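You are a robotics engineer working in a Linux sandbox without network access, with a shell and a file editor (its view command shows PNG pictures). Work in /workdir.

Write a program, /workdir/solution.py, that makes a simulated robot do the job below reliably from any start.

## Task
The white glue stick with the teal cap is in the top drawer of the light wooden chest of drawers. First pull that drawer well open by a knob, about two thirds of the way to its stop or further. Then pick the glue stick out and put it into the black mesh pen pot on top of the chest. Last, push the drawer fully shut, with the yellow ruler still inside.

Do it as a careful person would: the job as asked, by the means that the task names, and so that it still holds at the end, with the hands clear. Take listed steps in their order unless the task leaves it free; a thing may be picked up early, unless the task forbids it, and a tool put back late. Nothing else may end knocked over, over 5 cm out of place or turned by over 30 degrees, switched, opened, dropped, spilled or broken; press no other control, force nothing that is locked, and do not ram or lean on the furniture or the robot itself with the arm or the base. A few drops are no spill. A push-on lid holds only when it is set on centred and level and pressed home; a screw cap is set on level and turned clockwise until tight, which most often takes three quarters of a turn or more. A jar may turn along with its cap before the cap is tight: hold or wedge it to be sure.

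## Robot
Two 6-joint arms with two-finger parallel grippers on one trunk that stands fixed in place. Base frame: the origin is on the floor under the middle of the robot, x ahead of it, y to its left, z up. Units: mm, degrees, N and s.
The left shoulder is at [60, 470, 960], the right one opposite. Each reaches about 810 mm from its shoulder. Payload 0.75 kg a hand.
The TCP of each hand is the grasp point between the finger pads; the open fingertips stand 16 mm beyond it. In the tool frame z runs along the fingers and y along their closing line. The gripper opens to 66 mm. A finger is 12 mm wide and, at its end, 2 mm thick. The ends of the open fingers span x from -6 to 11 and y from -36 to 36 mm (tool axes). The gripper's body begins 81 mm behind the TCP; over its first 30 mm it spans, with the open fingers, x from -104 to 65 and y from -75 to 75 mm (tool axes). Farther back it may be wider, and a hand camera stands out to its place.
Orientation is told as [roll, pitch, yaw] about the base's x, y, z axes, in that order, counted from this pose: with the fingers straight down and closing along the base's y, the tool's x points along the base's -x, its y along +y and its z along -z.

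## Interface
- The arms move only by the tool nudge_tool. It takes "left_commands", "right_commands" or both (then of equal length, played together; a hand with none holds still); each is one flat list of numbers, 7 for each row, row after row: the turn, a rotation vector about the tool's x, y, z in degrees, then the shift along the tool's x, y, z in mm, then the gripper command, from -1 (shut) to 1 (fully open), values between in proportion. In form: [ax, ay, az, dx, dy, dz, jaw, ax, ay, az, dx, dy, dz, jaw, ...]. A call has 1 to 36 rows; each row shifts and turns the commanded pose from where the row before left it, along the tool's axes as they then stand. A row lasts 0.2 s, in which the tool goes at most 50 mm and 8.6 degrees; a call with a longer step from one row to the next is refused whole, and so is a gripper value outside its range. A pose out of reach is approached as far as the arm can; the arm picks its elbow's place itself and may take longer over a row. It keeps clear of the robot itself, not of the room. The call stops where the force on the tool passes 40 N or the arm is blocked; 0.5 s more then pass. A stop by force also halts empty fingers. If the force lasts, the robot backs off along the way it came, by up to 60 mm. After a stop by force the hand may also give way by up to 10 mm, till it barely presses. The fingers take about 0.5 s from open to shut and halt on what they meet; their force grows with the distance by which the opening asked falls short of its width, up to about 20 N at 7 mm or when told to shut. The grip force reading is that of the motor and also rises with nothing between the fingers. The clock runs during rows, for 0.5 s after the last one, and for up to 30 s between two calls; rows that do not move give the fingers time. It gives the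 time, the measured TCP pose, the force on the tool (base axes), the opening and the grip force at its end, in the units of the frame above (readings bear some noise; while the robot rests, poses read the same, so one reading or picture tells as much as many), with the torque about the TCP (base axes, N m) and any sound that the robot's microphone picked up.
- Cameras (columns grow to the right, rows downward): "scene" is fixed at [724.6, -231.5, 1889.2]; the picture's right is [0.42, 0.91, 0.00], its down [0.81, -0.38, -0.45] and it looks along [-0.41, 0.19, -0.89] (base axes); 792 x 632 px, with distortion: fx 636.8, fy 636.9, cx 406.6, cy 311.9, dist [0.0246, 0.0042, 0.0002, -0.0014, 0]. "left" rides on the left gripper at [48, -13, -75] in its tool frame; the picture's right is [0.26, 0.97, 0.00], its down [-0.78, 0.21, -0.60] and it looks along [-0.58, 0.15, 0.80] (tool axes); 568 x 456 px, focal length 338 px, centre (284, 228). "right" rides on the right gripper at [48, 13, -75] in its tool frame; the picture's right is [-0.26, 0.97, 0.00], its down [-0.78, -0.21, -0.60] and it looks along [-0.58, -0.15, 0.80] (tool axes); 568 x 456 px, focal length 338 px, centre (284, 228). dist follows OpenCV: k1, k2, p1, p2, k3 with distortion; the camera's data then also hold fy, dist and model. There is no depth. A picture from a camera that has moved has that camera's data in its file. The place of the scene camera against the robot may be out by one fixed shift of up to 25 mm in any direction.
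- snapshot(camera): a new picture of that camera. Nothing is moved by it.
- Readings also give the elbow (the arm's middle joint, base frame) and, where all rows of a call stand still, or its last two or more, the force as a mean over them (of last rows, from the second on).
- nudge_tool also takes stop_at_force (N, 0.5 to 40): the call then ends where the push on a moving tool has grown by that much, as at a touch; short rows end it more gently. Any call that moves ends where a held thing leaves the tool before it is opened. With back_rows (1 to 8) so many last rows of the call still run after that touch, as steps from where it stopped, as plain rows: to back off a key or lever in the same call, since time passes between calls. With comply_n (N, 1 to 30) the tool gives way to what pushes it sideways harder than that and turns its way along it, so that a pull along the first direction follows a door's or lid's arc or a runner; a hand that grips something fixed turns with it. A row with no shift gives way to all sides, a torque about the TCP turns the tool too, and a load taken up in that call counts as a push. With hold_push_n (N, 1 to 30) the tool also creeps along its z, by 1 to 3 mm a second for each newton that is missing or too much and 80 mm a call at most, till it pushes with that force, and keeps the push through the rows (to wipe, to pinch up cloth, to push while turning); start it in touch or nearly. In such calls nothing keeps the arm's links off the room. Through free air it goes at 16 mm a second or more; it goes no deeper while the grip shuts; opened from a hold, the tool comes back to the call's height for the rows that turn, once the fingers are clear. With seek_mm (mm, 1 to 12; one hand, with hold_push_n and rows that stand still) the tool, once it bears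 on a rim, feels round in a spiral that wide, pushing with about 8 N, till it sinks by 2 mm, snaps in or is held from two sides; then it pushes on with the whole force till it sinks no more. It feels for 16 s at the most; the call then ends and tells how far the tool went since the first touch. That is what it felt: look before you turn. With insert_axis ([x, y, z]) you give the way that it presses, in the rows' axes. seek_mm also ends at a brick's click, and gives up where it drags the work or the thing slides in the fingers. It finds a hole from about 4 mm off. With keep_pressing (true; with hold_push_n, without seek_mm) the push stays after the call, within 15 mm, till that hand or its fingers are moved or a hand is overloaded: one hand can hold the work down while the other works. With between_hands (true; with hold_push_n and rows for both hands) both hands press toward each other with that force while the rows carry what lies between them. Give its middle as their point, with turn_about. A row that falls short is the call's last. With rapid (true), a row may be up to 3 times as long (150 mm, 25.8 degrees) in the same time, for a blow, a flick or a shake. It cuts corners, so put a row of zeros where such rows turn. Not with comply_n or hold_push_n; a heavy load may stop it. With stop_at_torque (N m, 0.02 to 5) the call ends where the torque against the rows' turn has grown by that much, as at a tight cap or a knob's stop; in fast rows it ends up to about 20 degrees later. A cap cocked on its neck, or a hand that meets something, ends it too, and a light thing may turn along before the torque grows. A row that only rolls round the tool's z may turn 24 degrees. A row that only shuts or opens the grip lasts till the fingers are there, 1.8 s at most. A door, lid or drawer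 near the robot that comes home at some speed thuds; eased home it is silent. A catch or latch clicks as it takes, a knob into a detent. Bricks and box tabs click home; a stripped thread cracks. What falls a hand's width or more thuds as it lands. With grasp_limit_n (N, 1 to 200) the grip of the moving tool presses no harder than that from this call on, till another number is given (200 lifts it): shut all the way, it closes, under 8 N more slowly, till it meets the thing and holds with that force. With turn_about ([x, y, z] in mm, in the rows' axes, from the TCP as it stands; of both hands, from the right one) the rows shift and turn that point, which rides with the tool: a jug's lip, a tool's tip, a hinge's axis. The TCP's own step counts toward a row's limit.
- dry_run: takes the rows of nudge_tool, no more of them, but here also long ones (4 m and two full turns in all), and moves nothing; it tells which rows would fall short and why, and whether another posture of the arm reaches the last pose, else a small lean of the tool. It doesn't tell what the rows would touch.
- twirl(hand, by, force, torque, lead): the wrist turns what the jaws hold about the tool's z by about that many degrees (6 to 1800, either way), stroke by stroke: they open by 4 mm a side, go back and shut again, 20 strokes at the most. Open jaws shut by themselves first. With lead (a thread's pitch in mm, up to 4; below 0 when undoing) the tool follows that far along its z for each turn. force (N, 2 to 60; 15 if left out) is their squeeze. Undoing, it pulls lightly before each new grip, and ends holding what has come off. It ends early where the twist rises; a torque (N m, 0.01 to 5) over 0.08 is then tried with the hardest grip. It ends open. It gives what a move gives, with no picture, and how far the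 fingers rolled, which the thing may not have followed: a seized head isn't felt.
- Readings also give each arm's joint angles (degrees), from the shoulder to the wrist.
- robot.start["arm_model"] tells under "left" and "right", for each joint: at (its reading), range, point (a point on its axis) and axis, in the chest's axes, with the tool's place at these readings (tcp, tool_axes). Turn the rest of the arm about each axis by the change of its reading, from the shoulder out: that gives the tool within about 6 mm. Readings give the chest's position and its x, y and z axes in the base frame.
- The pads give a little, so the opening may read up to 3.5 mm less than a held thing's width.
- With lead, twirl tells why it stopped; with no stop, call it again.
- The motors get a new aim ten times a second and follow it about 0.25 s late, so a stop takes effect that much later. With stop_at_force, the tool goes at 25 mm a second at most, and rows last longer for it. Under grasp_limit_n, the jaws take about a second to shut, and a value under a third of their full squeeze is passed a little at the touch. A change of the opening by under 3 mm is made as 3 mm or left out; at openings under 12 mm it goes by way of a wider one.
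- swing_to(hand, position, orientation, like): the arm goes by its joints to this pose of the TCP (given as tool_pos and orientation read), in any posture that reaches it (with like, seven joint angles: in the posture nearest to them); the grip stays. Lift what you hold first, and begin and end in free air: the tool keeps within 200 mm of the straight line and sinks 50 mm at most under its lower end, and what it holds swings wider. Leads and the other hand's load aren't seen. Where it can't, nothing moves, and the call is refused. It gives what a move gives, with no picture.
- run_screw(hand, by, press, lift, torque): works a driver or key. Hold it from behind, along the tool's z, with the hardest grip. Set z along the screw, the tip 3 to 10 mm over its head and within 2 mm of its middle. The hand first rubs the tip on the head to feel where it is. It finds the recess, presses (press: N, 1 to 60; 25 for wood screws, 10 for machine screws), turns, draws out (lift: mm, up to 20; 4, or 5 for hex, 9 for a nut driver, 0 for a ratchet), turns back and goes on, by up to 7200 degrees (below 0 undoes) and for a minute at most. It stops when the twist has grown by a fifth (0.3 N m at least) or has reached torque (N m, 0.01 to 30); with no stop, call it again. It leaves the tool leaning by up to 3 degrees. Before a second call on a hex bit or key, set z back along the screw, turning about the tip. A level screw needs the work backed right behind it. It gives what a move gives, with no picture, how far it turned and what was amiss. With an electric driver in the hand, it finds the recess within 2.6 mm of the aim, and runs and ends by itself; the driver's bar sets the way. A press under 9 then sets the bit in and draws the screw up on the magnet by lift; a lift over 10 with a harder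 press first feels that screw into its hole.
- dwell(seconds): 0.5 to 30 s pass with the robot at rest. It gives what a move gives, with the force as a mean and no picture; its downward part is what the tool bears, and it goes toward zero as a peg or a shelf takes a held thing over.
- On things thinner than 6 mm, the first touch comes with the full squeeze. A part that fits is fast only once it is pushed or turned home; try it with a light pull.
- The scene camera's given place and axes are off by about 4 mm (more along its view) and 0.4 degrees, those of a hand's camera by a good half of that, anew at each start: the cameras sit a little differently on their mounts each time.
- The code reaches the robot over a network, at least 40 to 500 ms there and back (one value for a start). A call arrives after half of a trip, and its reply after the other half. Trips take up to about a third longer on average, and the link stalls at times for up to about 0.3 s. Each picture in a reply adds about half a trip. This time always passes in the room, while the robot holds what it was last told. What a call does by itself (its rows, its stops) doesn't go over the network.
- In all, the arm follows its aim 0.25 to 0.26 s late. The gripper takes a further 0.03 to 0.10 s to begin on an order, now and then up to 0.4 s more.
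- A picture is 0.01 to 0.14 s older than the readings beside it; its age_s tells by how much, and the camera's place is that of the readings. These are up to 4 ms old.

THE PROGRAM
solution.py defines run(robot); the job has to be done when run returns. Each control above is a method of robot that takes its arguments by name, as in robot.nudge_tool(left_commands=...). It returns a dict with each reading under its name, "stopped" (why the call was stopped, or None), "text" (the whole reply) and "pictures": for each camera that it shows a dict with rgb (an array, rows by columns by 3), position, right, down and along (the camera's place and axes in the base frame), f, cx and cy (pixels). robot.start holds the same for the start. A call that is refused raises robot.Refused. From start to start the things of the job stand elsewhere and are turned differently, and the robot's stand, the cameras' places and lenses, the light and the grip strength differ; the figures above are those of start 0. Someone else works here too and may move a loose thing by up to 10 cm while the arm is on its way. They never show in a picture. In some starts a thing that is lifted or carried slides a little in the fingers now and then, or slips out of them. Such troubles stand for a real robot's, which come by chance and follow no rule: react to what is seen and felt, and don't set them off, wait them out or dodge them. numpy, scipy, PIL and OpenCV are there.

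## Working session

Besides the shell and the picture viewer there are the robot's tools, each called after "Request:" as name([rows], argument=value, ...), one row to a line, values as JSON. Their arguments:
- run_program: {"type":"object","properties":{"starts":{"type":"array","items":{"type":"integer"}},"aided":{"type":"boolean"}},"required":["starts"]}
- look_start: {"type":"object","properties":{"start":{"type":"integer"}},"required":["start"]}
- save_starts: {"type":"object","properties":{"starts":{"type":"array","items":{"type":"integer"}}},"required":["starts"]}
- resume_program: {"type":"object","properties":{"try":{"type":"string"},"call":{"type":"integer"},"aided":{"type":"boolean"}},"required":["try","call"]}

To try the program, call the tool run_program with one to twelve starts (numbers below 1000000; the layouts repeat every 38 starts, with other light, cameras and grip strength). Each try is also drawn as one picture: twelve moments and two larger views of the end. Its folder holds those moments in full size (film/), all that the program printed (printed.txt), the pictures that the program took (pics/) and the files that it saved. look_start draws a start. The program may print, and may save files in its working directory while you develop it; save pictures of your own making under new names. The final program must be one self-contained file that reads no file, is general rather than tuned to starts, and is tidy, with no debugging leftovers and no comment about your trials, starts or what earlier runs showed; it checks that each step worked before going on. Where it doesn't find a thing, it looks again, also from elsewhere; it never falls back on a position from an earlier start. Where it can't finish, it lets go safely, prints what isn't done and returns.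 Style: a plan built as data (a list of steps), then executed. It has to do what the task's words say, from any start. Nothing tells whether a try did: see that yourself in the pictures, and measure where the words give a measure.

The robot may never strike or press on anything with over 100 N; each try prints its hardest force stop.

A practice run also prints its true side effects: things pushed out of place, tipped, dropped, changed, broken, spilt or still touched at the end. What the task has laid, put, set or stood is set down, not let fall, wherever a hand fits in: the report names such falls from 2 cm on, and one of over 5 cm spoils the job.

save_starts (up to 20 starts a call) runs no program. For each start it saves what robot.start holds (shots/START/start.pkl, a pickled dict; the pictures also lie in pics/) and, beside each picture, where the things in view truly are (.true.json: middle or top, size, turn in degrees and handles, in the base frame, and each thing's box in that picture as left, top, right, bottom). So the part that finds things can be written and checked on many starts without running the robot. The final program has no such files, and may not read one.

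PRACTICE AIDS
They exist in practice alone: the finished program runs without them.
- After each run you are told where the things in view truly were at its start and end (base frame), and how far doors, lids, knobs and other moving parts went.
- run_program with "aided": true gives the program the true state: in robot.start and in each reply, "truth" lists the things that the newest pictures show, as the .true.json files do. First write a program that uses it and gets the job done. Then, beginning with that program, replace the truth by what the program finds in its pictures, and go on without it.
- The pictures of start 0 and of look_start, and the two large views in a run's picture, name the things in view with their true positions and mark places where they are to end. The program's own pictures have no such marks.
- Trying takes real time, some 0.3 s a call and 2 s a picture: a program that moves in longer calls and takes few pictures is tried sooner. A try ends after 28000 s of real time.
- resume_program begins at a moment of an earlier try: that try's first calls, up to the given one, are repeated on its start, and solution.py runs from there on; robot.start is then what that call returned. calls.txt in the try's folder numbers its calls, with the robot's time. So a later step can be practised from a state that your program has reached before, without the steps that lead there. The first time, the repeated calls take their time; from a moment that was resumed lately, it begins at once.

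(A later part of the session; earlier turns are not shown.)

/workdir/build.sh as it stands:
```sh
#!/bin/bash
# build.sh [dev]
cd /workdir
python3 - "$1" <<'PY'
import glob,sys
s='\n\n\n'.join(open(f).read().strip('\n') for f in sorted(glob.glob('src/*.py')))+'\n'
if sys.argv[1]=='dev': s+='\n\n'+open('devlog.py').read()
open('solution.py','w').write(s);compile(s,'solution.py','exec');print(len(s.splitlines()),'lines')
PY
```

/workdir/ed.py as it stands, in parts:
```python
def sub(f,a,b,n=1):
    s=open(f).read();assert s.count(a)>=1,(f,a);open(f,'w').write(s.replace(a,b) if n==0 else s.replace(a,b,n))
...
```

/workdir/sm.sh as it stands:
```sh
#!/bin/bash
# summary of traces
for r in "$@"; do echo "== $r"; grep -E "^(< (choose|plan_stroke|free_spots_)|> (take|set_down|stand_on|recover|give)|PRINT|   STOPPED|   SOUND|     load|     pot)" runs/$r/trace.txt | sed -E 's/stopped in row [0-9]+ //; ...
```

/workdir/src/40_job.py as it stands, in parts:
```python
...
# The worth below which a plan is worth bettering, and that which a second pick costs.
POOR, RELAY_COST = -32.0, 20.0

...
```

```bash
cd /workdir; cat src/20_vision.py
```

```text
# ---------------------------------------------------------------- cameras and pictures

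class Camera:
    """A lens at a place; the rows of axes are the picture's right, its down and the line of sight."""

    def __init__(self, lens, place, axes):
        self.lens, self.place, self.axes = lens, place, axes

    @classmethod
    def of(cls, picture):
        left, _, right = np.linalg.svd(np.array([picture["right"], picture["down"], picture["along"]]))
        return cls(picture, np.array(picture["position"], float), left @ right)

    def nudged(self, change):
        """Turned by the first three numbers and shifted by the next three."""
        return Camera(self.lens, self.place + change[3:6], self.axes @ spin(change[:3]).T)

    def inside(self, origin, axes):
        """The same camera told in the frame that has this origin and these axes."""
        return Camera(self.lens, (self.place - origin) @ axes, self.axes @ axes)

    def outside(self, origin, axes):
        """The reverse of inside."""
        return Camera(self.lens, origin + axes @ self.place, self.axes @ axes.T)

    def depth(self, points):
        return (points - self.place) @ self.axes[2]

    def project(self, points):
        local = (points - self.place) @ self.axes.T
        depth = np.maximum(local[..., 2], 1.0)
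        x, y = np.clip(local[..., 0] / depth, -20, 20), np.clip(local[..., 1] / depth, -20, 20)
        lens = self.lens
        if lens.get("dist") is not None:
            k1, k2, p1, p2, k3 = lens["dist"]
            r2 = np.minimum(x * x + y * y, 1.5)
            gain = 1 + r2 * (k1 + r2 * (k2 + r2 * k3))
            x, y = (x * gain + 2 * p1 * x * y + p2 * (r2 + 2 * x * x),
                    y * gain + p1 * (r2 + 2 * y * y) + 2 * p2 * x * y)
        return np.stack([lens["f"] * x + lens["cx"], lens.get("fy", lens["f"]) * y + lens["cy"]], -1)

    def rays(self, pixels):
        """The ways in which pixels look, each 1 mm deep (the slight distortion is left out)."""
        flat = (np.asarray(pixels) - (self.lens["cx"], self.lens["cy"])) / self.lens["f"]
        return flat @ self.axes[:2] + self.axes[2]

    def on_level(self, pixels, height):
        rays = self.rays(pixels)
        return self.place + rays * (height - self.place[2]) / rays[..., 2:]


def sample(image, pixels, mode=cv2.INTER_LINEAR):
    """The image at an array of pixels; zero outside it."""
    flat = pixels.reshape(-1, pixels.shape[-2], 2).astype(np.float32)
    values = cv2.remap(image, flat[..., 0], flat[..., 1], mode)
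    return values.reshape(pixels.shape[:-1] + image.shape[2:])


class Picture:
    """A picture with its gradients of lightness and warmth, and the part that no finger covers."""

    DIRECTIONS = 12

    def __init__(self, rgb, free=None):
        self.colour = cv2.GaussianBlur(np.asarray(rgb, np.float32), (0, 0), 1.0)
        total = self.colour.sum(2) + 40
        self.lightness = np.log(total)
        self.warmth = (self.colour[..., 0] - self.colour[..., 2]) / total
        self.gradients = np.dstack([cv2.Sobel(plane, -1, dx, 1 - dx) / 8
                                    for plane in (self.lightness, 3 * self.warmth) for dx in (1, 0)])
        self.free = np.ones(total.shape, np.float32) if free is None else free

    @staticmethod
    def strength(gradients, normal):
        """How clear an edge across this normal is, from 0 to 1."""
        gx, gy, nx, ny = gradients[..., 0::2], gradients[..., 1::2], normal[..., :1], normal[..., 1:]
        excess = np.linalg.norm(gx * nx + gy * ny, axis=-1) - 2 * np.linalg.norm(gy * nx - gx * ny, axis=-1)
        excess = np.maximum(excess - 0.006, 0)
        return excess / (excess + 0.03)

    def edge_maps(self):
        angles = np.arange(self.DIRECTIONS) * np.pi / self.DIRECTIONS
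        normals = np.column_stack([np.cos(angles), np.sin(angles)]).astype(np.float32)
        return [cv2.GaussianBlur(self.strength(self.gradients, n) * self.free, (0, 0), 1.5) for n in normals]

    def nearest_edges(self, pixels, normals, reach):
        """For each pixel: how far along its normal the best edge lies, and how clear it is."""
        offsets = np.arange(-reach, reach + 0.1, 0.5)
        probes = pixels[:, None] + offsets[:, None] * normals[:, None]
        clear = self.strength(sample(self.gradients, probes), normals[:, None]) * sample(self.free, probes)
        peaks = np.zeros_like(clear)
        peaks[:, 1:-1] = clear[:, 1:-1] * (clear[:, 1:-1] >= clear[:, 2:]) * (clear[:, 1:-1] > clear[:, :-2])
        best = (peaks * np.exp(-0.5 * (offsets / (0.6 * reach)) ** 2)).argmax(1)
        return offsets[best], peaks[np.arange(len(pixels)), best]


class Belief:
    """Some numbers and their covariance."""

    def __init__(self, mean, cov):
        self.mean, self.cov = np.array(mean, float), np.array(cov, float)

    @classmethod
    def around(cls, mean, spread):
        return cls(np.zeros(len(spread)) + mean, np.diag(np.square(spread)))

    def joined(self, mean, spread):
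        """With further numbers that are independent of these."""
        both = Belief.around(np.append(self.mean, mean), np.append(0 * self.mean, spread))
        both.cov[:len(self.mean), :len(self.mean)] = self.cov
        return both

    def first(self, count):
        return Belief(self.mean[:count], self.cov[:count, :count])


class EdgeMatch:
    """Finds the numbers for which an outline lies on the edges in a picture.

    model(numbers) gives a camera and an outline. The result is in belief; score is about the number
    of outline points that lie on a clear edge.
    """

    def __init__(self, picture, model, prior, draws=3000, noise=3.0):
        self.picture, self.model, self.prior, self.noise = picture, model, prior, noise
        self.firmness = np.linalg.inv(prior.cov)
        starts = [prior.mean] + (self.guesses(draws) if draws else [])
        self.score, self.belief = max((self.refined(start) for start in starts), key=lambda found: found[0])

    def surprise(self, numbers):
        change = numbers - self.prior.mean
        return 0.5 * ((change @ self.firmness) * change).sum(-1)

    def in_view(self, numbers, margin=0, spacing=7):
        """The outline's points that show, thinned out evenly, with their pixels and normals."""
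        camera, outline = self.model(numbers)
        pixels = camera.project(outline.points)
        size = np.array(self.picture.free.shape[::-1])
        shown = np.flatnonzero((camera.depth(outline.points) > 20)
                               & ((pixels > -margin) & (pixels < size + margin)).all(1))
        shown = shown[~hidden(outline.points[shown], camera.place, outline.boxes)]
        chosen = shown[np.unique(pixels[shown] // spacing @ (1, 1000), return_index=True)[1]]
        along = unit(camera.project(outline.points[chosen] + 0.05 * outline.tangents[chosen]) - pixels[chosen] + 1e-9)
        return chosen, pixels[chosen], along[:, ::-1] * (-1, 1)

    def slopes(self, numbers, chosen, pixels):
        moved = [self.model(numbers + step) for step in 0.01 * np.eye(len(numbers))]
        return np.stack([camera.project(outline.points[chosen]) - pixels for camera, outline in moved], -1) / 0.01

    def guesses(self, draws, most=10):
        """A random search from coarse to fine; gives a few guesses that differ from one another."""
        chosen, pixels, normals = self.in_view(self.prior.mean, margin=60, spacing=10)
        if len(chosen) < 8:
            return []
        slopes = self.slopes(self.prior.mean, chosen, pixels)
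        direction = np.round(np.arctan2(normals[:, 1], normals[:, 0]) / np.pi * Picture.DIRECTIONS).astype(int)
        random, root = np.random.default_rng(0), np.linalg.cholesky(self.prior.cov)
        edge_maps, changes = self.picture.edge_maps(), np.zeros((draws // 30, len(root)))
        for spread, blur in ((1.0, 12), (0.3, 6), (0.12, 4)):
            changes = np.repeat(changes[:draws // 30], 30, 0)
            changes += spread * random.normal(size=changes.shape) @ root.T
            disc = cv2.getStructuringElement(cv2.MORPH_ELLIPSE, (blur + 1, blur + 1))
            maps = np.stack([np.pad(cv2.GaussianBlur(cv2.dilate(m, disc), (0, 0), blur / 2), 1) for m in edge_maps])
            at = np.round(pixels + 1 + np.einsum("pak,nk->npa", slopes, changes)).astype(int)
            at = np.clip(at, 0, np.array(maps.shape[:0:-1]) - 1)
            scores = maps[direction % Picture.DIRECTIONS, at[..., 1], at[..., 0]].sum(1)
            changes = changes[np.argsort(self.surprise(self.prior.mean + changes) - scores)]
        across, kept = np.einsum("pak,pa->pk", slopes, normals), []
        for change in changes[:draws // 10]:
            if len(kept) < most and all(np.sqrt(np.mean((across @ (change - other)) ** 2)) > 3 for other in kept):
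                kept.append(change)
        return [self.prior.mean + change for change in kept]

    def refined(self, numbers):
        for reach in (9, 6, 4, 3, 3):
            chosen, pixels, normals = self.in_view(numbers)
            if len(chosen) < 8:
                return -np.inf, self.prior
            offsets, clear = self.picture.nearest_edges(pixels, normals, reach)
            across = np.einsum("pak,pa->pk", self.slopes(numbers, chosen, pixels), normals)
            step = np.zeros(len(numbers))
            for _ in range(3):
                weights = clear / (1 + ((offsets - across @ step) * 3 / reach) ** 2) / self.noise ** 2
                firmness = across.T @ (across * weights[:, None]) + self.firmness
                step = np.linalg.solve(firmness, across.T @ (weights * offsets)
                                       - self.firmness @ (numbers - self.prior.mean))
            numbers = numbers + step
        misses = (offsets - across @ step) / 1.5
        score = (clear * np.exp(-0.5 * misses ** 2) - 0.1 * sample(self.picture.free, pixels)).sum()
        return score - self.surprise(numbers), Belief(numbers, np.linalg.inv(firmness))


class View:
    """A picture with its camera in the chest's frame; sure tells whether the chest confirmed that camera."""

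    def __init__(self, camera, picture, sure=True):
        self.camera, self.picture, self.sure = camera, picture, sure


def free_of_fingers(camera, width, load):
    """The part of a hand camera's picture that fingers and load leave free; all is in the tool frame."""
    covered = np.zeros(camera.lens["rgb"].shape[:2], np.uint8)
    finger = np.vstack([finger_section(z, width) for z in (TIP_Z, -32, -48, -58)])
    bodies = [finger, finger * (1, -1, 1)]
    if load is not None:
        bodies.append(stick_contour(camera.place, load))
    for corners in bodies:
        cv2.fillConvexPoly(covered, cv2.convexHull(camera.project(corners).astype(np.int32)), 1)
    return 1 - cv2.dilate(covered, np.ones((13, 13), np.uint8)).astype(np.float32)


# ---------------------------------------------------------------- finding things

def yellowness(picture):
    """How much yellower each pixel is than the grey things in the picture."""
    red, green, blue = np.moveaxis(picture.colour + 15, -1, 0)
    yellow = np.log(red * green / blue ** 2)
    return yellow - np.float32(np.percentile(yellow, 30))


def chest_guesses(camera, picture):
    """Rough places (x, y, heading) where the chest would cover the wood in a picture from the base frame."""
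    height, width = picture.free.shape
    pixels = np.mgrid[5:width:14, 5:height:14].T
    yellow, free = sample(cv2.blur(yellowness(picture), (7, 7)), pixels).ravel(), sample(picture.free, pixels).ravel()
    ends = camera.place + 4000 * camera.rays(pixels.reshape(-1, 2))
    body = np.array([[(TOP_BACK, -TOP_HALF, SEAM_HEIGHTS[-1]), (TOP_FRONT, TOP_HALF, TOP_Z)]])
    random, found = np.random.default_rng(0), []
    for least_yellow, heading in itertools.product((0.13, 0.22, 0.33), (100, 140, 180, 220, 260)):
        worth = (np.clip((yellow - least_yellow) / 0.08 + 0.5, 0, 1) - 0.4) * free

        def cover(place):
            origin, axes = chest_frame(place)
            facing_robot = origin @ axes[:, 0] < 0
            return facing_robot * worth[hidden((ends - origin) @ axes, (camera.place - origin) @ axes, body)].sum()

        places = np.array([(650.0, 0, heading)])
        for scale in (1, 0.3, 0.15, 0.08, 0.04, 0.02):
            tried = places[random.integers(len(places), size=200)] + scale * random.normal(0, (250, 450, 12), (200, 3))
            places = np.array(sorted([*places, *tried], key=cover, reverse=True)[:6])
        if all(np.abs(places[0] - other).max() > 12 for other in found):
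            found.append(places[0])
    return found


def find_pot(view):
    """Where the pot stands on the chest's top, or None. Its floor and its rim are dark, the wood round it is light."""
    camera, picture = view.camera, view.picture
    spots = np.mgrid[TOP_BACK + 30:TOP_FRONT - 20:6, 30 - TOP_HALF:TOP_HALF - 30:6, :1].reshape(3, -1).T[:, None]

    def on_ring(image, radius, height):
        points = spots + circle(height * UP, UP, radius, 16)
        return sample(image * picture.free, camera.project(points)) * (camera.depth(points) > 20)

    wood = on_ring(picture.lightness, 0, TOP_Z)[on_ring(1, 0, TOP_Z) > 0.99]
    if not len(wood) or camera.place[2] < POT_RIM:
        return None
    dark = np.clip((np.percentile(wood, 70) - picture.lightness - 0.7) / 0.5, -0.5, 0.5).astype(np.float32)
    likely = (on_ring(dark, 18, POT_FLOOR) + on_ring(dark, 34, POT_FLOOR) - on_ring(dark, POT_RADIUS + 10, TOP_Z)
              + on_ring(cv2.dilate(dark, np.ones((5, 5))), POT_RADIUS - 2, POT_RIM)).mean(1)
    matches = []
    while len(matches) < 3 and likely.max() > 0.3:
        spot = spots[likely.argmax(), 0]
        matches.append(EdgeMatch(picture, lambda centre: (camera, pot_outline(centre)),
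                                 Belief.around(spot[:2], [6, 6]), 600, noise=1.5))
        likely[np.linalg.norm(spots[:, 0] - spot, axis=1) < 20] = 0
    for match in sorted(matches, key=lambda match: -match.score):
        if match.score > max(15, 0.4 * len(match.in_view(match.belief.mean)[0])):
            return match.belief.mean
    return None


class TealPatch:
    """A patch of the cap's colour in a view, against which places of the stick are tried."""

    def __init__(self, view, cool, box, middle):
        low, size = box[:2], box[2:4]
        self.view, self.middle, self.step = view, middle, max(1.0, size.max() / 25)
        rim = 4 + 0.6 * size.max()
        self.pixels = np.stack(np.meshgrid(*map(np.arange, low - rim, low + size + rim, [self.step] * 2)), -1).reshape(-1, 2)
        cool, self.free = sample(cool, self.pixels), sample(view.picture.free, self.pixels)
        around, peak = np.clip(np.median(cool), -0.25, 0.1), np.percentile(cool[cool > 0.1], 85)
        self.teal = np.clip(((cool - around) / (peak - around) - 0.15) / 0.3, 0, 1) * self.free

    @classmethod
    def all_in(cls, view):
        red, green, blue = np.moveaxis(np.log(view.picture.colour + 12), -1, 0)
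        cool = np.minimum(green, blue) - red - 0.5 * np.abs(green - blue)
        count, labels, boxes, middles = cv2.connectedComponentsWithStats(np.uint8(cool * view.picture.free > 0.2))
        strong = np.bincount(labels[cool * view.picture.free > 0.29], minlength=count)
        return [cls(view, cool, boxes[k], middles[k]) for k in np.argsort(-strong)[:3] if strong[k] >= 12]

    def cover(self, stick):
        """For each pixel, from 0 to 1: whether this stick's cap would cover it."""
        camera, ways = self.view.camera, circle(np.zeros(3), UP, 1, 32)[:, :2].T
        reach = (camera.project(stick_contour(camera.place, stick, CAP_LENGTH)) @ ways).max(0)
        return np.clip(0.5 - (self.pixels @ ways - reach).max(1) / (2 * self.step), 0, 1)

    def fit(self, stick_at, numbers, spread, boxes=()):
        """The numbers for which stick_at(numbers) covers the patch best, and how well, from 0 to 1."""
        camera, start = self.view.camera, np.array(numbers)
        for _ in range(2):
            cap = stick_at(numbers)[0] + CAP_LENGTH / 2 * unit(np.diff(stick_at(numbers), axis=0)[0])
            points = camera.place + (camera.depth(cap) - STICK_RADIUS) * camera.rays(self.pixels)
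            shown = self.free * ~hidden(points, camera.place, boxes)
            numbers = least_squares(lambda x: np.append(shown * (self.cover(stick_at(x)) - self.teal), (x - start) / spread),
                                    numbers, x_scale=spread, xtol=1e-4, max_nfev=25).x
        cover = shown * self.cover(stick_at(numbers))
        return numbers, np.minimum(cover, self.teal).sum() / np.maximum(cover, self.teal * (self.teal > 0.4)).sum()


def stick_guesses(view, opening):
    """Ways in which the stick may stand or lie, in the drawer or on the top, each with how well it fits the view."""
    camera, boxes, guesses = view.camera, chest_boxes(opening), []
    floors = [(BOX_FLOOR, (BOX_BACK + opening, -BOX_HALF), (FACE_BACK + opening, BOX_HALF)),
              (TOP_Z, (TOP_BACK, -TOP_HALF), (TOP_FRONT, TOP_HALF))]
    for patch, (level, low, high) in itertools.product(TealPatch.all_in(view), floors):
        def spot_at(height):
            spot = camera.on_level(patch.middle, level + height)
            return [spot[:2]] if camera.depth(spot) > 20 and (low < spot[:2]).all() and (spot[:2] < high).all() else []

        for spot in spot_at(STICK_LENGTH - CAP_LENGTH / 2) or spot_at(STICK_LENGTH):
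            spot, quality = patch.fit(lambda x: standing_stick(x, level), spot, [40, 40], boxes)
            guesses.append((quality, standing_stick(spot, level)))
        for spot in spot_at(STICK_RADIUS):
            numbers, quality = max((patch.fit(lambda x: lying_stick(x, level), [*spot, heading], [40, 40, 90], boxes)
                                    for heading in (0, 60, 120)), key=lambda fit: fit[1])
            ways_round = [lying_stick(numbers + (0, 0, turn), level) for turn in (0, 180)]
            guesses.append((quality, sharpened(view, ways_round, (3, 3, 2), 2, 8, boxes)[1]))
    return guesses


def sharpened(view, sticks, shift, axis, swivel, boxes=()):
    """The best fit to a view's edges among sticks that may be off by a shift and a swivel about a coordinate axis.

    Gives its score and the stick. Unlike the cap's colour, the edges also tell how far away it is.
    """
    def moved(stick, numbers):
        cap = np.linspace(*stick, 6)[1]
        return (stick - cap) @ about(axis, numbers[3]).T + cap + numbers[:3]

    def fit(stick):
        match = EdgeMatch(view.picture, lambda x: (view.camera, stick_outline(view.camera.place, moved(stick, x), boxes)),
                          Belief.around(0, [*shift, swivel]), 900, noise=1.5)
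        return match.score, moved(stick, match.belief.mean)

    return max(map(fit, sticks), key=lambda found: found[0])


def bare(view, spots, boxes, radius=30):
    """For each spot on a floor: whether the view shows it, evenly coloured like most of that floor."""
    camera, picture = view.camera, view.picture
    points = spots[:, None] + np.vstack([circle(np.zeros(3), UP, share * radius, 16) for share in (0.3, 0.65, 1)])
    pixels = camera.project(points)
    shown = (sample(picture.free, pixels).min(1) > 0.99) & ~hidden(spots, camera.place, boxes)
    if not shown.any():
        return shown
    yellow = sample(yellowness(picture), pixels)
    return shown & (np.abs(yellow - np.median(yellow[shown])).max(1) < 0.4)
```

```bash
cd /workdir; cp -r src src_ctx5; cat ed.py; python3 - <<'E'
from ed import *
sub(J,'POOR, RELAY_COST = -32.0, 20.0','POOR, RELAY_COST = -36.0, 20.0')
E
./build.sh dev
```

```text
def sub(f,a,b,n=1):
    s=open(f).read();assert s.count(a)>=1,(f,a);open(f,'w').write(s.replace(a,b) if n==0 else s.replace(a,b,n))
def between(f,a,b,new):
    s=open(f).read();i=s.index(a);j=s.index(b,i) if b else len(s);open(f,'w').write(s[:i]+new+s[j:])
H,V,A,J,R=['/workdir/src/'+x for x in('10_head.py','20_vision.py','30_arm.py','40_job.py','90_run.py')]
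1672 lines
```

Request:
run_program(starts=[2,3,12,8,21,36], aided=true)

```text
start 2: the program ran to its end; ended at 345 s after 112 calls; force stops 2, the hardest at 40 N; side effects: none; picture: runs/018_start2/film.png
truly, at the start (base frame, mm): top chest drawer middle [711.0, 75.0, 767.0], slid to 0.0 (shut 0.0, open 343.0); pen pot middle [471.0, 174.0, 949.0], turned -30.0 degrees; desk fan vanes middle [595.0, 270.0, 1165.0], turned to 0.0 degrees (shut 0.0, open 180.0); desk fan speed dial middle [575.0, 249.0, 947.0], turned to 0.0 degrees (shut 0.0, open 120.0); desk fan middle [624.0, 299.0, 1099.0], turned -45.0 degrees
truly, at the end (base frame, mm): top chest drawer middle [711.0, 75.0, 767.0], slid to -0.0 (shut 0.0, open 343.0); glue stick middle [475.0, 175.0, 952.0], turned 6.0 degrees; pen pot middle [471.0, 174.0, 949.0], turned -30.0 degrees; desk fan vanes middle [595.0, 270.0, 1165.0], turned to 0.0 degrees (shut 0.0, open 180.0); desk fan cord middle [571.0, 521.0, 909.0]; desk fan middle [624.0, 299.0, 1099.0], turned -45.0 degrees; desk fan speed dial middle [575.0, 249.0, 947.0], turned to 0.0 degrees (shut 0.0, open 120.0)
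truly, parts that move: top chest drawer slides from 0 (shut) to 343 (open) mm: 0 at the start, 0 to 227.3 on the way, -0 at the end; desk fan vanes turns from 0 (shut) to 180 (open) degrees: 0 at the start, 0 to 0 on the way, 0 at the end; desk fan speed dial turns from 0 (shut) to 120 (open) degrees: 0 at the start, 0 to 0 on the way, 0 at the end; dial turns from 0 (shut) to 355 (open) degrees: 0 at the start, 0 to 0 on the way, 0 at the end; second chest drawer slides from 0 (shut) to 343 (open) mm: 0 at the start, 0 to 0 on the way, 0 at the end
Done.

start 3: the program ran to its end; ended at 480 s after 183 calls; force stops 3, the hardest at 40 N; side effects: none; picture: runs/018_start3/film.png
truly, at the start (base frame, mm): top chest drawer middle [853.0, 75.0, 767.0], slid to 0.0 (shut 0.0, open 343.0); pen pot middle [641.0, 128.0, 949.0], turned 79.0 degrees; desk fan plug middle [670.0, 670.0, 1000.0], turned -45.0 degrees
truly, at the end (base frame, mm): top chest drawer middle [853.0, 75.0, 767.0], slid to 0.0 (shut 0.0, open 343.0); glue stick middle [649.0, 120.0, 952.0], turned 175.0 degrees; pen pot middle [641.0, 128.0, 949.0], turned 79.0 degrees
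truly, parts that move: top chest drawer slides from 0 (shut) to 343 (open) mm: 0 at the start, 0 to 343 on the way, 0 at the end; desk fan speed dial turns from 0 (shut) to 120 (open) degrees: 0 at the start, 0 to 0 on the way, 0 at the end; desk fan vanes turns from 0 (shut) to 180 (open) degrees: 0 at the start, 0 to 0 on the way, 0 at the end; dial turns from 0 (shut) to 355 (open) degrees: 0 at the start, 0 to 0 on the way, 0 at the end; second chest drawer slides from 0 (shut) to 343 (open) mm: 0 at the start, 0 to 0 on the way, 0 at the end
Done.

start 12: the program ran to its end; ended at 268 s after 99 calls; force stops 3, the hardest at 40 N; side effects: none; picture: runs/018_start12/film.png
truly, at the start (base frame, mm): top chest drawer middle [818.0, 181.0, 767.0], slid to 0.0 (shut 0.0, open 343.0); pen pot middle [685.0, 151.0, 949.0], turned 85.0 degrees; desk fan vanes middle [701.0, 376.0, 1165.0], turned to 0.0 degrees (shut 0.0, open 180.0)
truly, at the end (base frame, mm): top chest drawer middle [818.0, 181.0, 767.0], slid to -0.0 (shut 0.0, open 343.0); glue stick middle [684.0, 154.0, 952.0], turned 104.0 degrees; pen pot middle [685.0, 151.0, 949.0], turned 86.0 degrees; desk fan vanes middle [701.0, 376.0, 1165.0], turned to 0.0 degrees (shut 0.0, open 180.0); desk fan speed dial middle [681.0, 355.0, 947.0], turned to 0.0 degrees (shut 0.0, open 120.0)
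truly, parts that move: top chest drawer slides from 0 (shut) to 343 (open) mm: 0 at the start, 0 to 274.5 on the way, -0 at the end; desk fan vanes turns from 0 (shut) to 180 (open) degrees: 0 at the start, 0 to 0 on the way, 0 at the end; desk fan speed dial turns from 0 (shut) to 120 (open) degrees: 0 at the start, 0 to 0 on the way, 0 at the end; dial turns from 0 (shut) to 355 (open) degrees: 0 at the start, 0 to 0 on the way, 0 at the end; second chest drawer slides from 0 (shut) to 343 (open) mm: 0 at the start, 0 to 0 on the way, 0 at the end
Done.

start 8: the program ran to its end; ended at 303 s after 121 calls; force stops 1, the hardest at 40 N; side effects: none; picture: runs/018_start8/film.png
truly, at the start (base frame, mm): top chest drawer middle [782.0, 75.0, 767.0], slid to 0.0 (shut 0.0, open 343.0); pen pot middle [657.0, 76.0, 949.0], turned 110.0 degrees; desk fan vanes middle [666.0, 270.0, 1165.0], turned to 0.0 degrees (shut 0.0, open 180.0)
truly, at the end (base frame, mm): top chest drawer middle [782.0, 75.0, 767.0], slid to -0.0 (shut 0.0, open 343.0); glue stick middle [662.0, 74.0, 952.0], turned -172.0 degrees; pen pot middle [656.0, 78.0, 949.0], turned 111.0 degrees; desk fan vanes middle [666.0, 270.0, 1165.0], turned to 0.0 degrees (shut 0.0, open 180.0)
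truly, parts that move: top chest drawer slides from 0 (shut) to 343 (open) mm: 0 at the start, 0 to 278.4 on the way, -0 at the end; desk fan vanes turns from 0 (shut) to 180 (open) degrees: 0 at the start, 0 to 0 on the way, 0 at the end; desk fan speed dial turns from 0 (shut) to 120 (open) degrees: 0 at the start, 0 to 0 on the way, 0 at the end; dial turns from 0 (shut) to 355 (open) degrees: 0 at the start, 0 to 0 on the way, 0 at the end; second chest drawer slides from 0 (shut) to 343 (open) mm: 0 at the start, 0 to 0 on the way, 0 at the end
Done.

start 21: the program ran to its end; ended at 288 s after 97 calls; force stops 2, the hardest at 40 N; side effects: none; picture: runs/018_start21/film.png
truly, at the start (base frame, mm): top chest drawer middle [711.0, 75.0, 767.0], slid to 0.0 (shut 0.0, open 343.0); pen pot middle [588.0, 41.0, 949.0], turned -156.0 degrees; desk fan vanes middle [595.0, 270.0, 1165.0], turned to 0.0 degrees (shut 0.0, open 180.0); desk fan speed dial middle [575.0, 249.0, 947.0], turned to 0.0 degrees (shut 0.0, open 120.0); desk fan middle [624.0, 299.0, 1099.0], turned -45.0 degrees
truly, at the end (base frame, mm): top chest drawer middle [711.0, 75.0, 767.0], slid to -0.0 (shut 0.0, open 343.0); glue stick middle [588.0, 42.0, 952.0], turned -138.0 degrees; pen pot middle [588.0, 41.0, 949.0], turned -156.0 degrees; desk fan vanes middle [595.0, 270.0, 1165.0], turned to 0.0 degrees (shut 0.0, open 180.0); desk fan cord middle [571.0, 521.0, 909.0]; desk fan middle [624.0, 299.0, 1099.0], turned -45.0 degrees; desk fan speed dial middle [575.0, 249.0, 947.0], turned to 0.0 degrees (shut 0.0, open 120.0)
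truly, parts that move: top chest drawer slides from 0 (shut) to 343 (open) mm: 0 at the start, 0 to 227.3 on the way, -0 at the end; desk fan vanes turns from 0 (shut) to 180 (open) degrees: 0 at the start, 0 to 0 on the way, 0 at the end; desk fan speed dial turns from 0 (shut) to 120 (open) degrees: 0 at the start, 0 to 0 on the way, 0 at the end; dial turns from 0 (shut) to 355 (open) degrees: 0 at the start, 0 to 0 on the way, 0 at the end; second chest drawer slides from 0 (shut) to 343 (open) mm: 0 at the start, 0 to 0 on the way, 0 at the end
Done.

start 36: the program ran to its end; ended at 461 s after 166 calls; force stops 0; side effects: none; picture: runs/018_start36/film.png
truly, at the start (base frame, mm): top chest drawer middle [782.0, 75.0, 767.0], slid to 0.0 (shut 0.0, open 343.0); pen pot middle [591.0, 113.0, 949.0], turned -10.0 degrees; desk fan vanes middle [666.0, 270.0, 1165.0], turned to 0.0 degrees (shut 0.0, open 180.0)
truly, at the end (base frame, mm): top chest drawer middle [782.0, 75.0, 767.0], slid to -0.0 (shut 0.0, open 343.0); glue stick middle [592.0, 110.0, 952.0], turned -77.0 degrees; pen pot middle [591.0, 113.0, 949.0], turned -10.0 degrees; desk fan vanes middle [666.0, 270.0, 1165.0], turned to 0.0 degrees (shut 0.0, open 180.0); desk fan cord middle [642.0, 521.0, 909.0]; desk fan middle [695.0, 299.0, 1099.0], turned -45.0 degrees
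truly, parts that move: top chest drawer slides from 0 (shut) to 343 (open) mm: 0 at the start, 0 to 327.5 on the way, -0 at the end; desk fan vanes turns from 0 (shut) to 180 (open) degrees: 0 at the start, 0 to 0 on the way, 0 at the end; desk fan speed dial turns from 0 (shut) to 120 (open) degrees: 0 at the start, 0 to 0 on the way, 0 at the end; dial turns from 0 (shut) to 355 (open) degrees: 0 at the start, 0 to 0 on the way, 0 at the end; second chest drawer slides from 0 (shut) to 343 (open) mm: 0 at the start, 0 to 0 on the way, 0 at the end
Done.
```

```bash
cd /workdir; W=200 ./sm.sh 018_start2 018_start3 018_start12 018_start8 018_start21 018_start36
```

```text
== 018_start2
     pot True [ -66.8 -240.4] true ([ -70. , -239.7,  949. ]), 0)
< plan_stroke ['right', 0, [-8.2, -5.0, -2.9], 225.0] cpu 0.2
   STOPPED (right hand): the force on the tool passed its limit at 40 N 
< choose_grasp ['Grasp(right w52.0 d18 a-45 z[-7.1  0.  -7.1] -17)', -53.1] cpu 7.7
> take ['Grasp(right w52.0 d18 a-45 z[-7.1  0.  -7.1] -17)']
     load [-10.2   0.   -8.7] ang -45 -> [-10.6   0.   -9.2] ang -45 centre [-20.3 -71.  782.4] tilt 0 true ([-24.7, -67.2, 779. ]), 1)
     load [-10.6   0.   -9.2] ang -45 -> [-10.9   0.   -8.5] ang -46 centre [ 49.2 -73.8 877.4] tilt 1 true ([ 46. , -68.6, 873. ]), 1)
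     pot True [ -67.2 -240.8] true ([ -70. , -239.7,  949. ]), 0)
> stand_on_floor ['right', [48.4, -180.0]]
     load [-10.9   0.   -8.5] ang -46 -> [-10.4   0.   -9.2] ang -44 centre [  48.3 -179.6  821.3] tilt 1 true ([  46.7, -175.4,  818. ]), 2)
> set_down ['right', [[[49.2, -180.5, 858.2], [-6.1, 3.5, -7.1]], [[49.2, -180.5, 814.2], [-6.1, 3.5, -7.1]]], 41.0]
< choose_grasp ['Grasp(left w52.0 d18 a-20 z[-3.   1.7 -9.4] -4)', -15.9] cpu 6.0
> take ['Grasp(left w52.0 d18 a-20 z[-3.   1.7 -9.4] -4)']
     load [ -3.7  -0.  -12.9] ang -20 -> [ -2.   0. -12.] ang -22 centre [  50.7 -174.7  781.7] tilt 2 true ([  44.5, -174.7,  779. ]), 2)
     load [ -2.   0. -12.] ang -22 -> [ -3.8   0.  -10.6] ang -25 centre [  78.6 -223.4  869.2] tilt 5 true ([  74.2, -221.3,  867. ]), 2)
     pot True [ -66.8 -240.4] true ([ -70. , -239.7,  949. ]), 0)
     load [ -3.8   0.  -10.6] ang -25 -> [ -3.4   0.  -10.2] ang -24 centre [ -61.8 -241.5 1063.2] tilt 10 true ([ -66.5, -239. , 1061. ]), 13)
     pot False [ -66.8 -240.4] true ([ -70. , -239.7,  949. ]), 0)
     pot False [ -66.8 -240.4] true ([ -70. , -239.7,  949. ]), 0)
> set_down ['left', [[[-62.0, -253.6, 1108.2], [-1.9, 5.3, -8.3]], [[-69.7, -232.4, 1005.9], [-1.1, 3.1, -9.5]]], 36.0]
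     pot True [ -67.2 -240.8] true ([ -70. , -239.7,  949. ]), 0)
< plan_stroke ['right', 0, [-7.7, -4.9, -4.1], 0.0] cpu 0.4
   STOPPED (right hand): the force on the tool passed its limit at 40 N 
   SOUND heard: click
     pot True [ -67.2 -240.7] true ([ -70. , -239.7,  949. ]), 0)
PRINT Done.
== 018_start3
     pot True [ -54.9 -189.2] true ([ -57.6, -187. ,  949. ]), 0)
< plan_stroke ['left', 0, [-5.7, 7.1, -4.1], 217.2] cpu 0.1
   STOPPED (left hand): the force on the tool passed its limit at 40 N 
   STOPPED (left hand): the force on the tool passed its limit at 40 N 
< plan_stroke ['right', 0, [-9.7, -2.4, 0.9], 275.0] cpu 0.2
< choose_grasp ['Grasp(right w52.0 d18 a10 z[-1.7 -0.  -9.8] -28)', -103.7] cpu 4.5
< choose_grasp ['Grasp(right w52.0 d18 a0 z[  0.   0. -10.] -10)', -58.7] cpu 8.2
< plan_stroke ['right', 1, [-10.0, 0.7, -0.6], 343.0] cpu 0.2
   STOPPED (right hand): the force on the tool passed its limit at 40 N 
< choose_grasp ['Grasp(right w52.0 d13 a-5 z[  0.9   0.1 -10. ] -13)', -60.6] cpu 8.2
> take ['Grasp(right w52.0 d13 a-5 z[  0.9   0.1 -10. ] -13)']
     load [ 1.4  0.  -9. ] ang -5 -> [ 0.5 -0.  -8.1] ang -8 centre [252.4  11.  779.6] tilt 3 true ([252.1,  11. , 779. ]), 1)
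     load [ 0.5 -0.  -8.1] ang -8 -> [ 0.7 -0.  -8.1] ang -8 centre [233.7  27.5 817.3] tilt 3 true ([233. ,  28.6, 816. ]), 1)
     pot True [ -54.6 -188.4] true ([ -57.6, -187. ,  949. ]), 0)
> stand_on_floor ['right', [232.0, -225.0]]
     load [ 0.7 -0.  -8.1] ang -8 -> [ 2.5 -0.  -9.8] ang -5 centre [ 235.8 -223.9  827.2] tilt 3 true ([ 235.1, -221. ,  824. ]), 3)
> set_down ['right', [[[232.6, -221.7, 862.4], [0.2, 0.9, -10.0]], [[232.6, -221.7, 818.4], [0.2, 0.9, -10.0]]], 41.0]
< choose_grasp ['Grasp(left w52.0 d13 a-40 z[ 4.5  4.5 -7.7] -9)', -22.0] cpu 4.1
> take ['Grasp(left w52.0 d13 a-40 z[ 4.5  4.5 -7.7] -9)']
     load [-5.9 -0.  -6. ] ang -40 -> [-4.  0. -8.] ang -40 centre [ 228.  -224.5  781.6] tilt 1 true ([ 230.2, -220.3,  779. ]), 0)
     load [-4.  0. -8.] ang -40 -> [-4.1 -0.  -8.1] ang -40 centre [ 218.1 -264.7  853.8] tilt 0 true ([ 218.8, -259.9,  850. ]), 0)
     pot True [ -54.6 -188.2] true ([ -57.6, -187. ,  949. ]), 0)
     load [-4.1 -0.  -8.1] ang -40 -> [-3.9  0.  -8.1] ang -39 centre [ -47.7 -203.8 1069.7] tilt 15 true ([ -50.6, -199.8, 1067. ]), 14)
     pot True [ -54.6 -188. ] true ([ -57.6, -187. ,  949. ]), 0)
> set_down ['left', [[[-51.0, -208.5, 1108.8], [-1.4, 8.0, -5.8]], [[-56.3, -178.0, 1008.2], [-1.1, 6.2, -7.7]]], 36.0]
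     pot True [ -54.6 -188.3] true ([ -57.6, -187. ,  949. ]), 0)
< plan_stroke ['right', 0, [-9.1, -2.1, -3.7], 74.6] cpu 0.3
< plan_stroke ['left', 0, [-5.7, 6.3, -5.3], 0.0] cpu 0.0
   SOUND heard: click
     pot True [ -54.8 -189.2] true ([ -57.6, -187. ,  949. ]), 0)
PRINT Done.
== 018_start12
     pot True [-52.2 -74.1] true ([-55.2, -72.1, 949. ]), 0)
< plan_stroke ['left', 0, [-7.7, 2.2, -6.0], 275.0] cpu 0.2
   STOPPED (left hand): the force on the tool passed its limit at 40 N 
   STOPPED (left hand): the force on the tool passed its limit at 40 N 
   STOPPED (left hand): the force on the tool passed its limit at 40 N 
< plan_stroke ['right', 1, [-10.0, 0.2, -0.9], 275.0] cpu 0.2
< choose_grasp ['Grasp(left w52.0 d13 a35 z[ 0.  -5.7 -8.2] -38)', -61.6] cpu 7.9
< choose_grasp ['Grasp(left w52.0 d13 a35 z[ 0.  -5.7 -8.2] -38)', -61.6] cpu 10.7
> take ['Grasp(left w52.0 d13 a35 z[ 0.  -5.7 -8.2] -38)']
     load [10.   0.  -6.6] ang 35 -> [ 9.7  0.  -5.7] ang 33 centre [ 145.7 -335.4  782.3] tilt 2 true ([ 145. , -330.2,  779. ]), 1)
     load [ 9.7  0.  -5.7] ang 33 -> [ 9.8  0.  -6.1] ang 32 centre [ 138.4 -321.2  795.1] tilt 2 true ([ 137.9, -316.1,  791. ]), 0)
     pot True [-52.7 -74.4] true ([-55.2, -72.1, 949. ]), 0)
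     load [ 9.8  0.  -6.1] ang 32 -> [ 9.6  0.  -6.1] ang 30 centre [ -42.5  -90.8 1072.2] tilt 27 true ([ -43.8,  -90.5, 1067. ]), 21)
     pot True [-52.5 -74.5] true ([-55.2, -72.1, 949. ]), 0)
> set_down ['left', [[[-31.8, -110.4, 1099.5], [-4.1, 7.1, -5.7]], [[-46.4, -85.1, 1011.7], [-3.2, 5.6, -7.6]]], 36.0]
     pot True [-52.9 -74.8] true ([-55.2, -72.1, 949. ]), 0)
< plan_stroke ['left', 0, [-7.7, 2.2, -6.0], 0.0] cpu 0.4
   SOUND heard: click
     pot True [-52.3 -74.3] true ([-55.2, -72.1, 949. ]), 0)
PRINT Done.
== 018_start8
     pot True [-78.8 -93.7] true ([-82. , -89.1, 949. ]), 0)
< plan_stroke ['left', 0, [-5.7, 5.3, -6.3], 202.7] cpu 0.1
   STOPPED (left hand): the force on the tool passed its limit at 40 N 
< plan_stroke ['right', 1, [-10.0, 0.0, -0.9], 275.0] cpu 0.2
< choose_grasp ['Grasp(left w52.0 d13 a-45 z[ 4.5  5.4 -7.1] -9)', -30.7] cpu 4.6
> take ['Grasp(left w52.0 d13 a-45 z[ 4.5  5.4 -7.1] -9)']
     load [-6.7 -0.  -5.2] ang -45 -> [-4.4 -0.  -6.8] ang -40 centre [ 156.4 -219.6  783.2] tilt 5 true ([ 152. , -218.5,  781. ]), 2)
     load [-4.4 -0.  -6.8] ang -40 -> [-4.4 -0.  -6.9] ang -40 centre [ 155.9 -210.2  828. ] tilt 5 true ([ 150.6, -208.6,  825. ]), 2)
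     pot True [-80.3 -88.6] true ([-82. , -89.1, 949. ]), 0)
     load [-4.4 -0.  -6.9] ang -40 -> [-4.3 -0.  -6.9] ang -40 centre [ -73.7 -114.6 1067.3] tilt 24 true ([ -77.8, -111.7, 1063. ]), 19)
     pot False [-80.3 -88.6] true ([-82. , -89.1, 949. ]), 0)
     pot False [-80.3 -88.6] true ([-82. , -89.1, 949. ]), 0)
> set_down ['left', [[[-67.8, -123.0, 1104.1], [-3.1, 8.5, -4.3]], [[-78.2, -94.6, 1014.8], [-2.6, 7.2, -6.5]]], 36.0]
     pot True [-80.9 -89.9] true ([-82.7, -91.2, 949. ]), 0)
< plan_stroke ['right', 0, [-8.7, -3.8, -3.2], 29.8] cpu 0.4
< plan_stroke ['left', 0, [-8.2, 3.7, -4.4], 0.0] cpu 0.0
   SOUND heard: click
     pot True [-79.5 -94.9] true ([-82.7, -91.2, 949. ]), 0)
PRINT Done.
== 018_start21
     pot True [-55.9 -66.9] true ([-58.7, -62.9, 949. ]), 0)
< plan_stroke ['right', 0, [-8.2, -5.0, -2.9], 227.0] cpu 0.3
   STOPPED (right hand): the force on the tool passed its limit at 40 N 
< choose_grasp ['Grasp(left w52.0 d13 a-25 z[ 3.2 -2.7 -9.1] -9)', -32.7] cpu 3.6
> take ['Grasp(left w52.0 d13 a-25 z[ 3.2 -2.7 -9.1] -9)']
     load [-3.   0.  -7.8] ang -25 -> [-3.5 -0.  -8.8] ang -26 centre [ 107.1 -279.5  782.5] tilt 1 true ([ 105.4, -277.9,  779. ]), 1)
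     load [-3.5 -0.  -8.8] ang -26 -> [ 0.8 -0.  -2.8] ang -25 centre [  91.  -290.6  861.7] tilt 1 true ([  87. , -287.8,  857. ]), 1)
     pot True [-56.3 -66.9] true ([-58.7, -62.9, 949. ]), 0)
     load [ 0.8 -0.  -2.8] ang -25 -> [1.  0.  1.6] ang -26 centre [ -52.  -82. 1065.] tilt 24 true ([ -57.3,  -79.9, 1060. ]), 24)
     pot True [-56.2 -67.1] true ([-58.7, -62.9, 949. ]), 0)
> set_down ['left', [[[-49.0, -108.0, 1112.6], [-1.3, 7.6, -6.3]], [[-53.3, -83.8, 1017.4], [-1.0, 5.8, -8.1]]], 36.0]
     pot True [-56.2 -67.2] true ([-58.7, -62.9, 949. ]), 0)
< plan_stroke ['right', 1, [-9.1, 1.4, -4.0], 42.6] cpu 0.4
< plan_stroke ['right', 0, [-9.4, 0.6, -3.4], 0.0] cpu 0.1
   STOPPED (right hand): the force on the tool passed its limit at 40 N 
   SOUND heard: click
     pot True [-55.9 -66.8] true ([-58.7, -62.9, 949. ]), 0)
PRINT Done.
== 018_start36
     pot True [ -59.1 -165. ] true ([ -61.5, -161.9,  949. ]), 0)
< plan_stroke ['left', 0, [-6.4, 4.9, -5.9], 173.7] cpu 0.1
< plan_stroke ['right', 1, [-9.8, 0.0, -1.7], 275.0] cpu 0.2
< choose_grasp [None, -inf] cpu 2.1
< choose_grasp ['Grasp(right w52.0 d18 a20 z[ 3.4  0.  -9.4] -33)', -74.5] cpu 9.0
< plan_stroke ['right', 1, [-10.0, 0.0, 0.0], 326.0] cpu 0.2
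   STOPPED (right hand): the force on the tool changed by as much as was asked; the commanded pose now l
< choose_grasp ['Grasp(right w52.0 d18 a20 z[ 3.4  0.  -9.4] -24)', -65.3] cpu 10.0
> take ['Grasp(right w52.0 d18 a20 z[ 3.4  0.  -9.4] -24)']
     load [  8.7   0.  -12.9] ang 20 -> [  9.4   0.  -14.6] ang 21 centre [ 261.8 -156.2  785.1] tilt 1 true ([ 259.5, -157.7,  779. ]), 0)
     load [  9.4   0.  -14.6] ang 21 -> [  9.3   0.  -14.5] ang 21 centre [ 252.1 -149.5  797.4] tilt 1 true ([ 249.6, -150.6,  792. ]), 0)
     pot True [ -59.7 -163.4] true ([ -61.5, -161.9,  949. ]), 0)
> stand_on_floor ['right', [184.5, -225.0]]
     load [  9.3   0.  -14.5] ang 21 -> [  8.6  -0.  -13.6] ang 20 centre [ 192.  -219.5  799.6] tilt 2 true ([ 188.8, -219.9,  795. ]), 3)
> set_down ['right', [[[185.1, -221.7, 856.3], [-0.6, -3.4, -9.4]], [[185.1, -221.7, 812.3], [-0.6, -3.4, -9.4]]], 41.0]
< choose_grasp ['Grasp(left w52.0 d13 a-30 z[ 3.8  3.2 -8.7] -8)', -17.2] cpu 5.9
> take ['Grasp(left w52.0 d13 a-30 z[ 3.8  3.2 -8.7] -8)']
     load [-4.   0.  -7.3] ang -30 -> [-1.8  0.  -7.5] ang -31 centre [ 177.9 -230.6  782.9] tilt 1 true ([ 179.6, -226.3,  779. ]), 0)
     load [-1.8  0.  -7.5] ang -31 -> [-1.9  0.  -7.5] ang -31 centre [ 158.5 -252.1  820.7] tilt 1 true ([ 158.4, -247.5,  817. ]), 0)
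     pot True [ -59.5 -163.2] true ([ -61.5, -161.9,  949. ]), 0)
     load [-1.9  0.  -7.5] ang -31 -> [-1.9  0.  -7.3] ang -31 centre [ -54.  -177.8 1065.4] tilt 14 true ([ -56.6, -173.9, 1062. ]), 14)
     pot True [ -59.6 -162.9] true ([ -61.5, -161.9,  949. ]), 0)
> set_down ['left', [[[-52.4, -182.7, 1110.3], [-2.5, 6.8, -7.0]], [[-60.4, -160.8, 1009.8], [-1.8, 4.8, -8.6]]], 36.0]
     pot True [ -59.4 -163.3] true ([ -61.5, -161.9,  949. ]), 0)
< plan_stroke ['right', 0, [-8.2, -4.4, -3.7], 43.1] cpu 0.4
< plan_stroke ['left', 0, [-7.1, 4.5, -5.4], 0.0] cpu 0.0
   SOUND heard: click
     pot True [ -59.  -164.9] true ([ -61.5, -161.9,  949. ]), 0)
PRINT Done.
```

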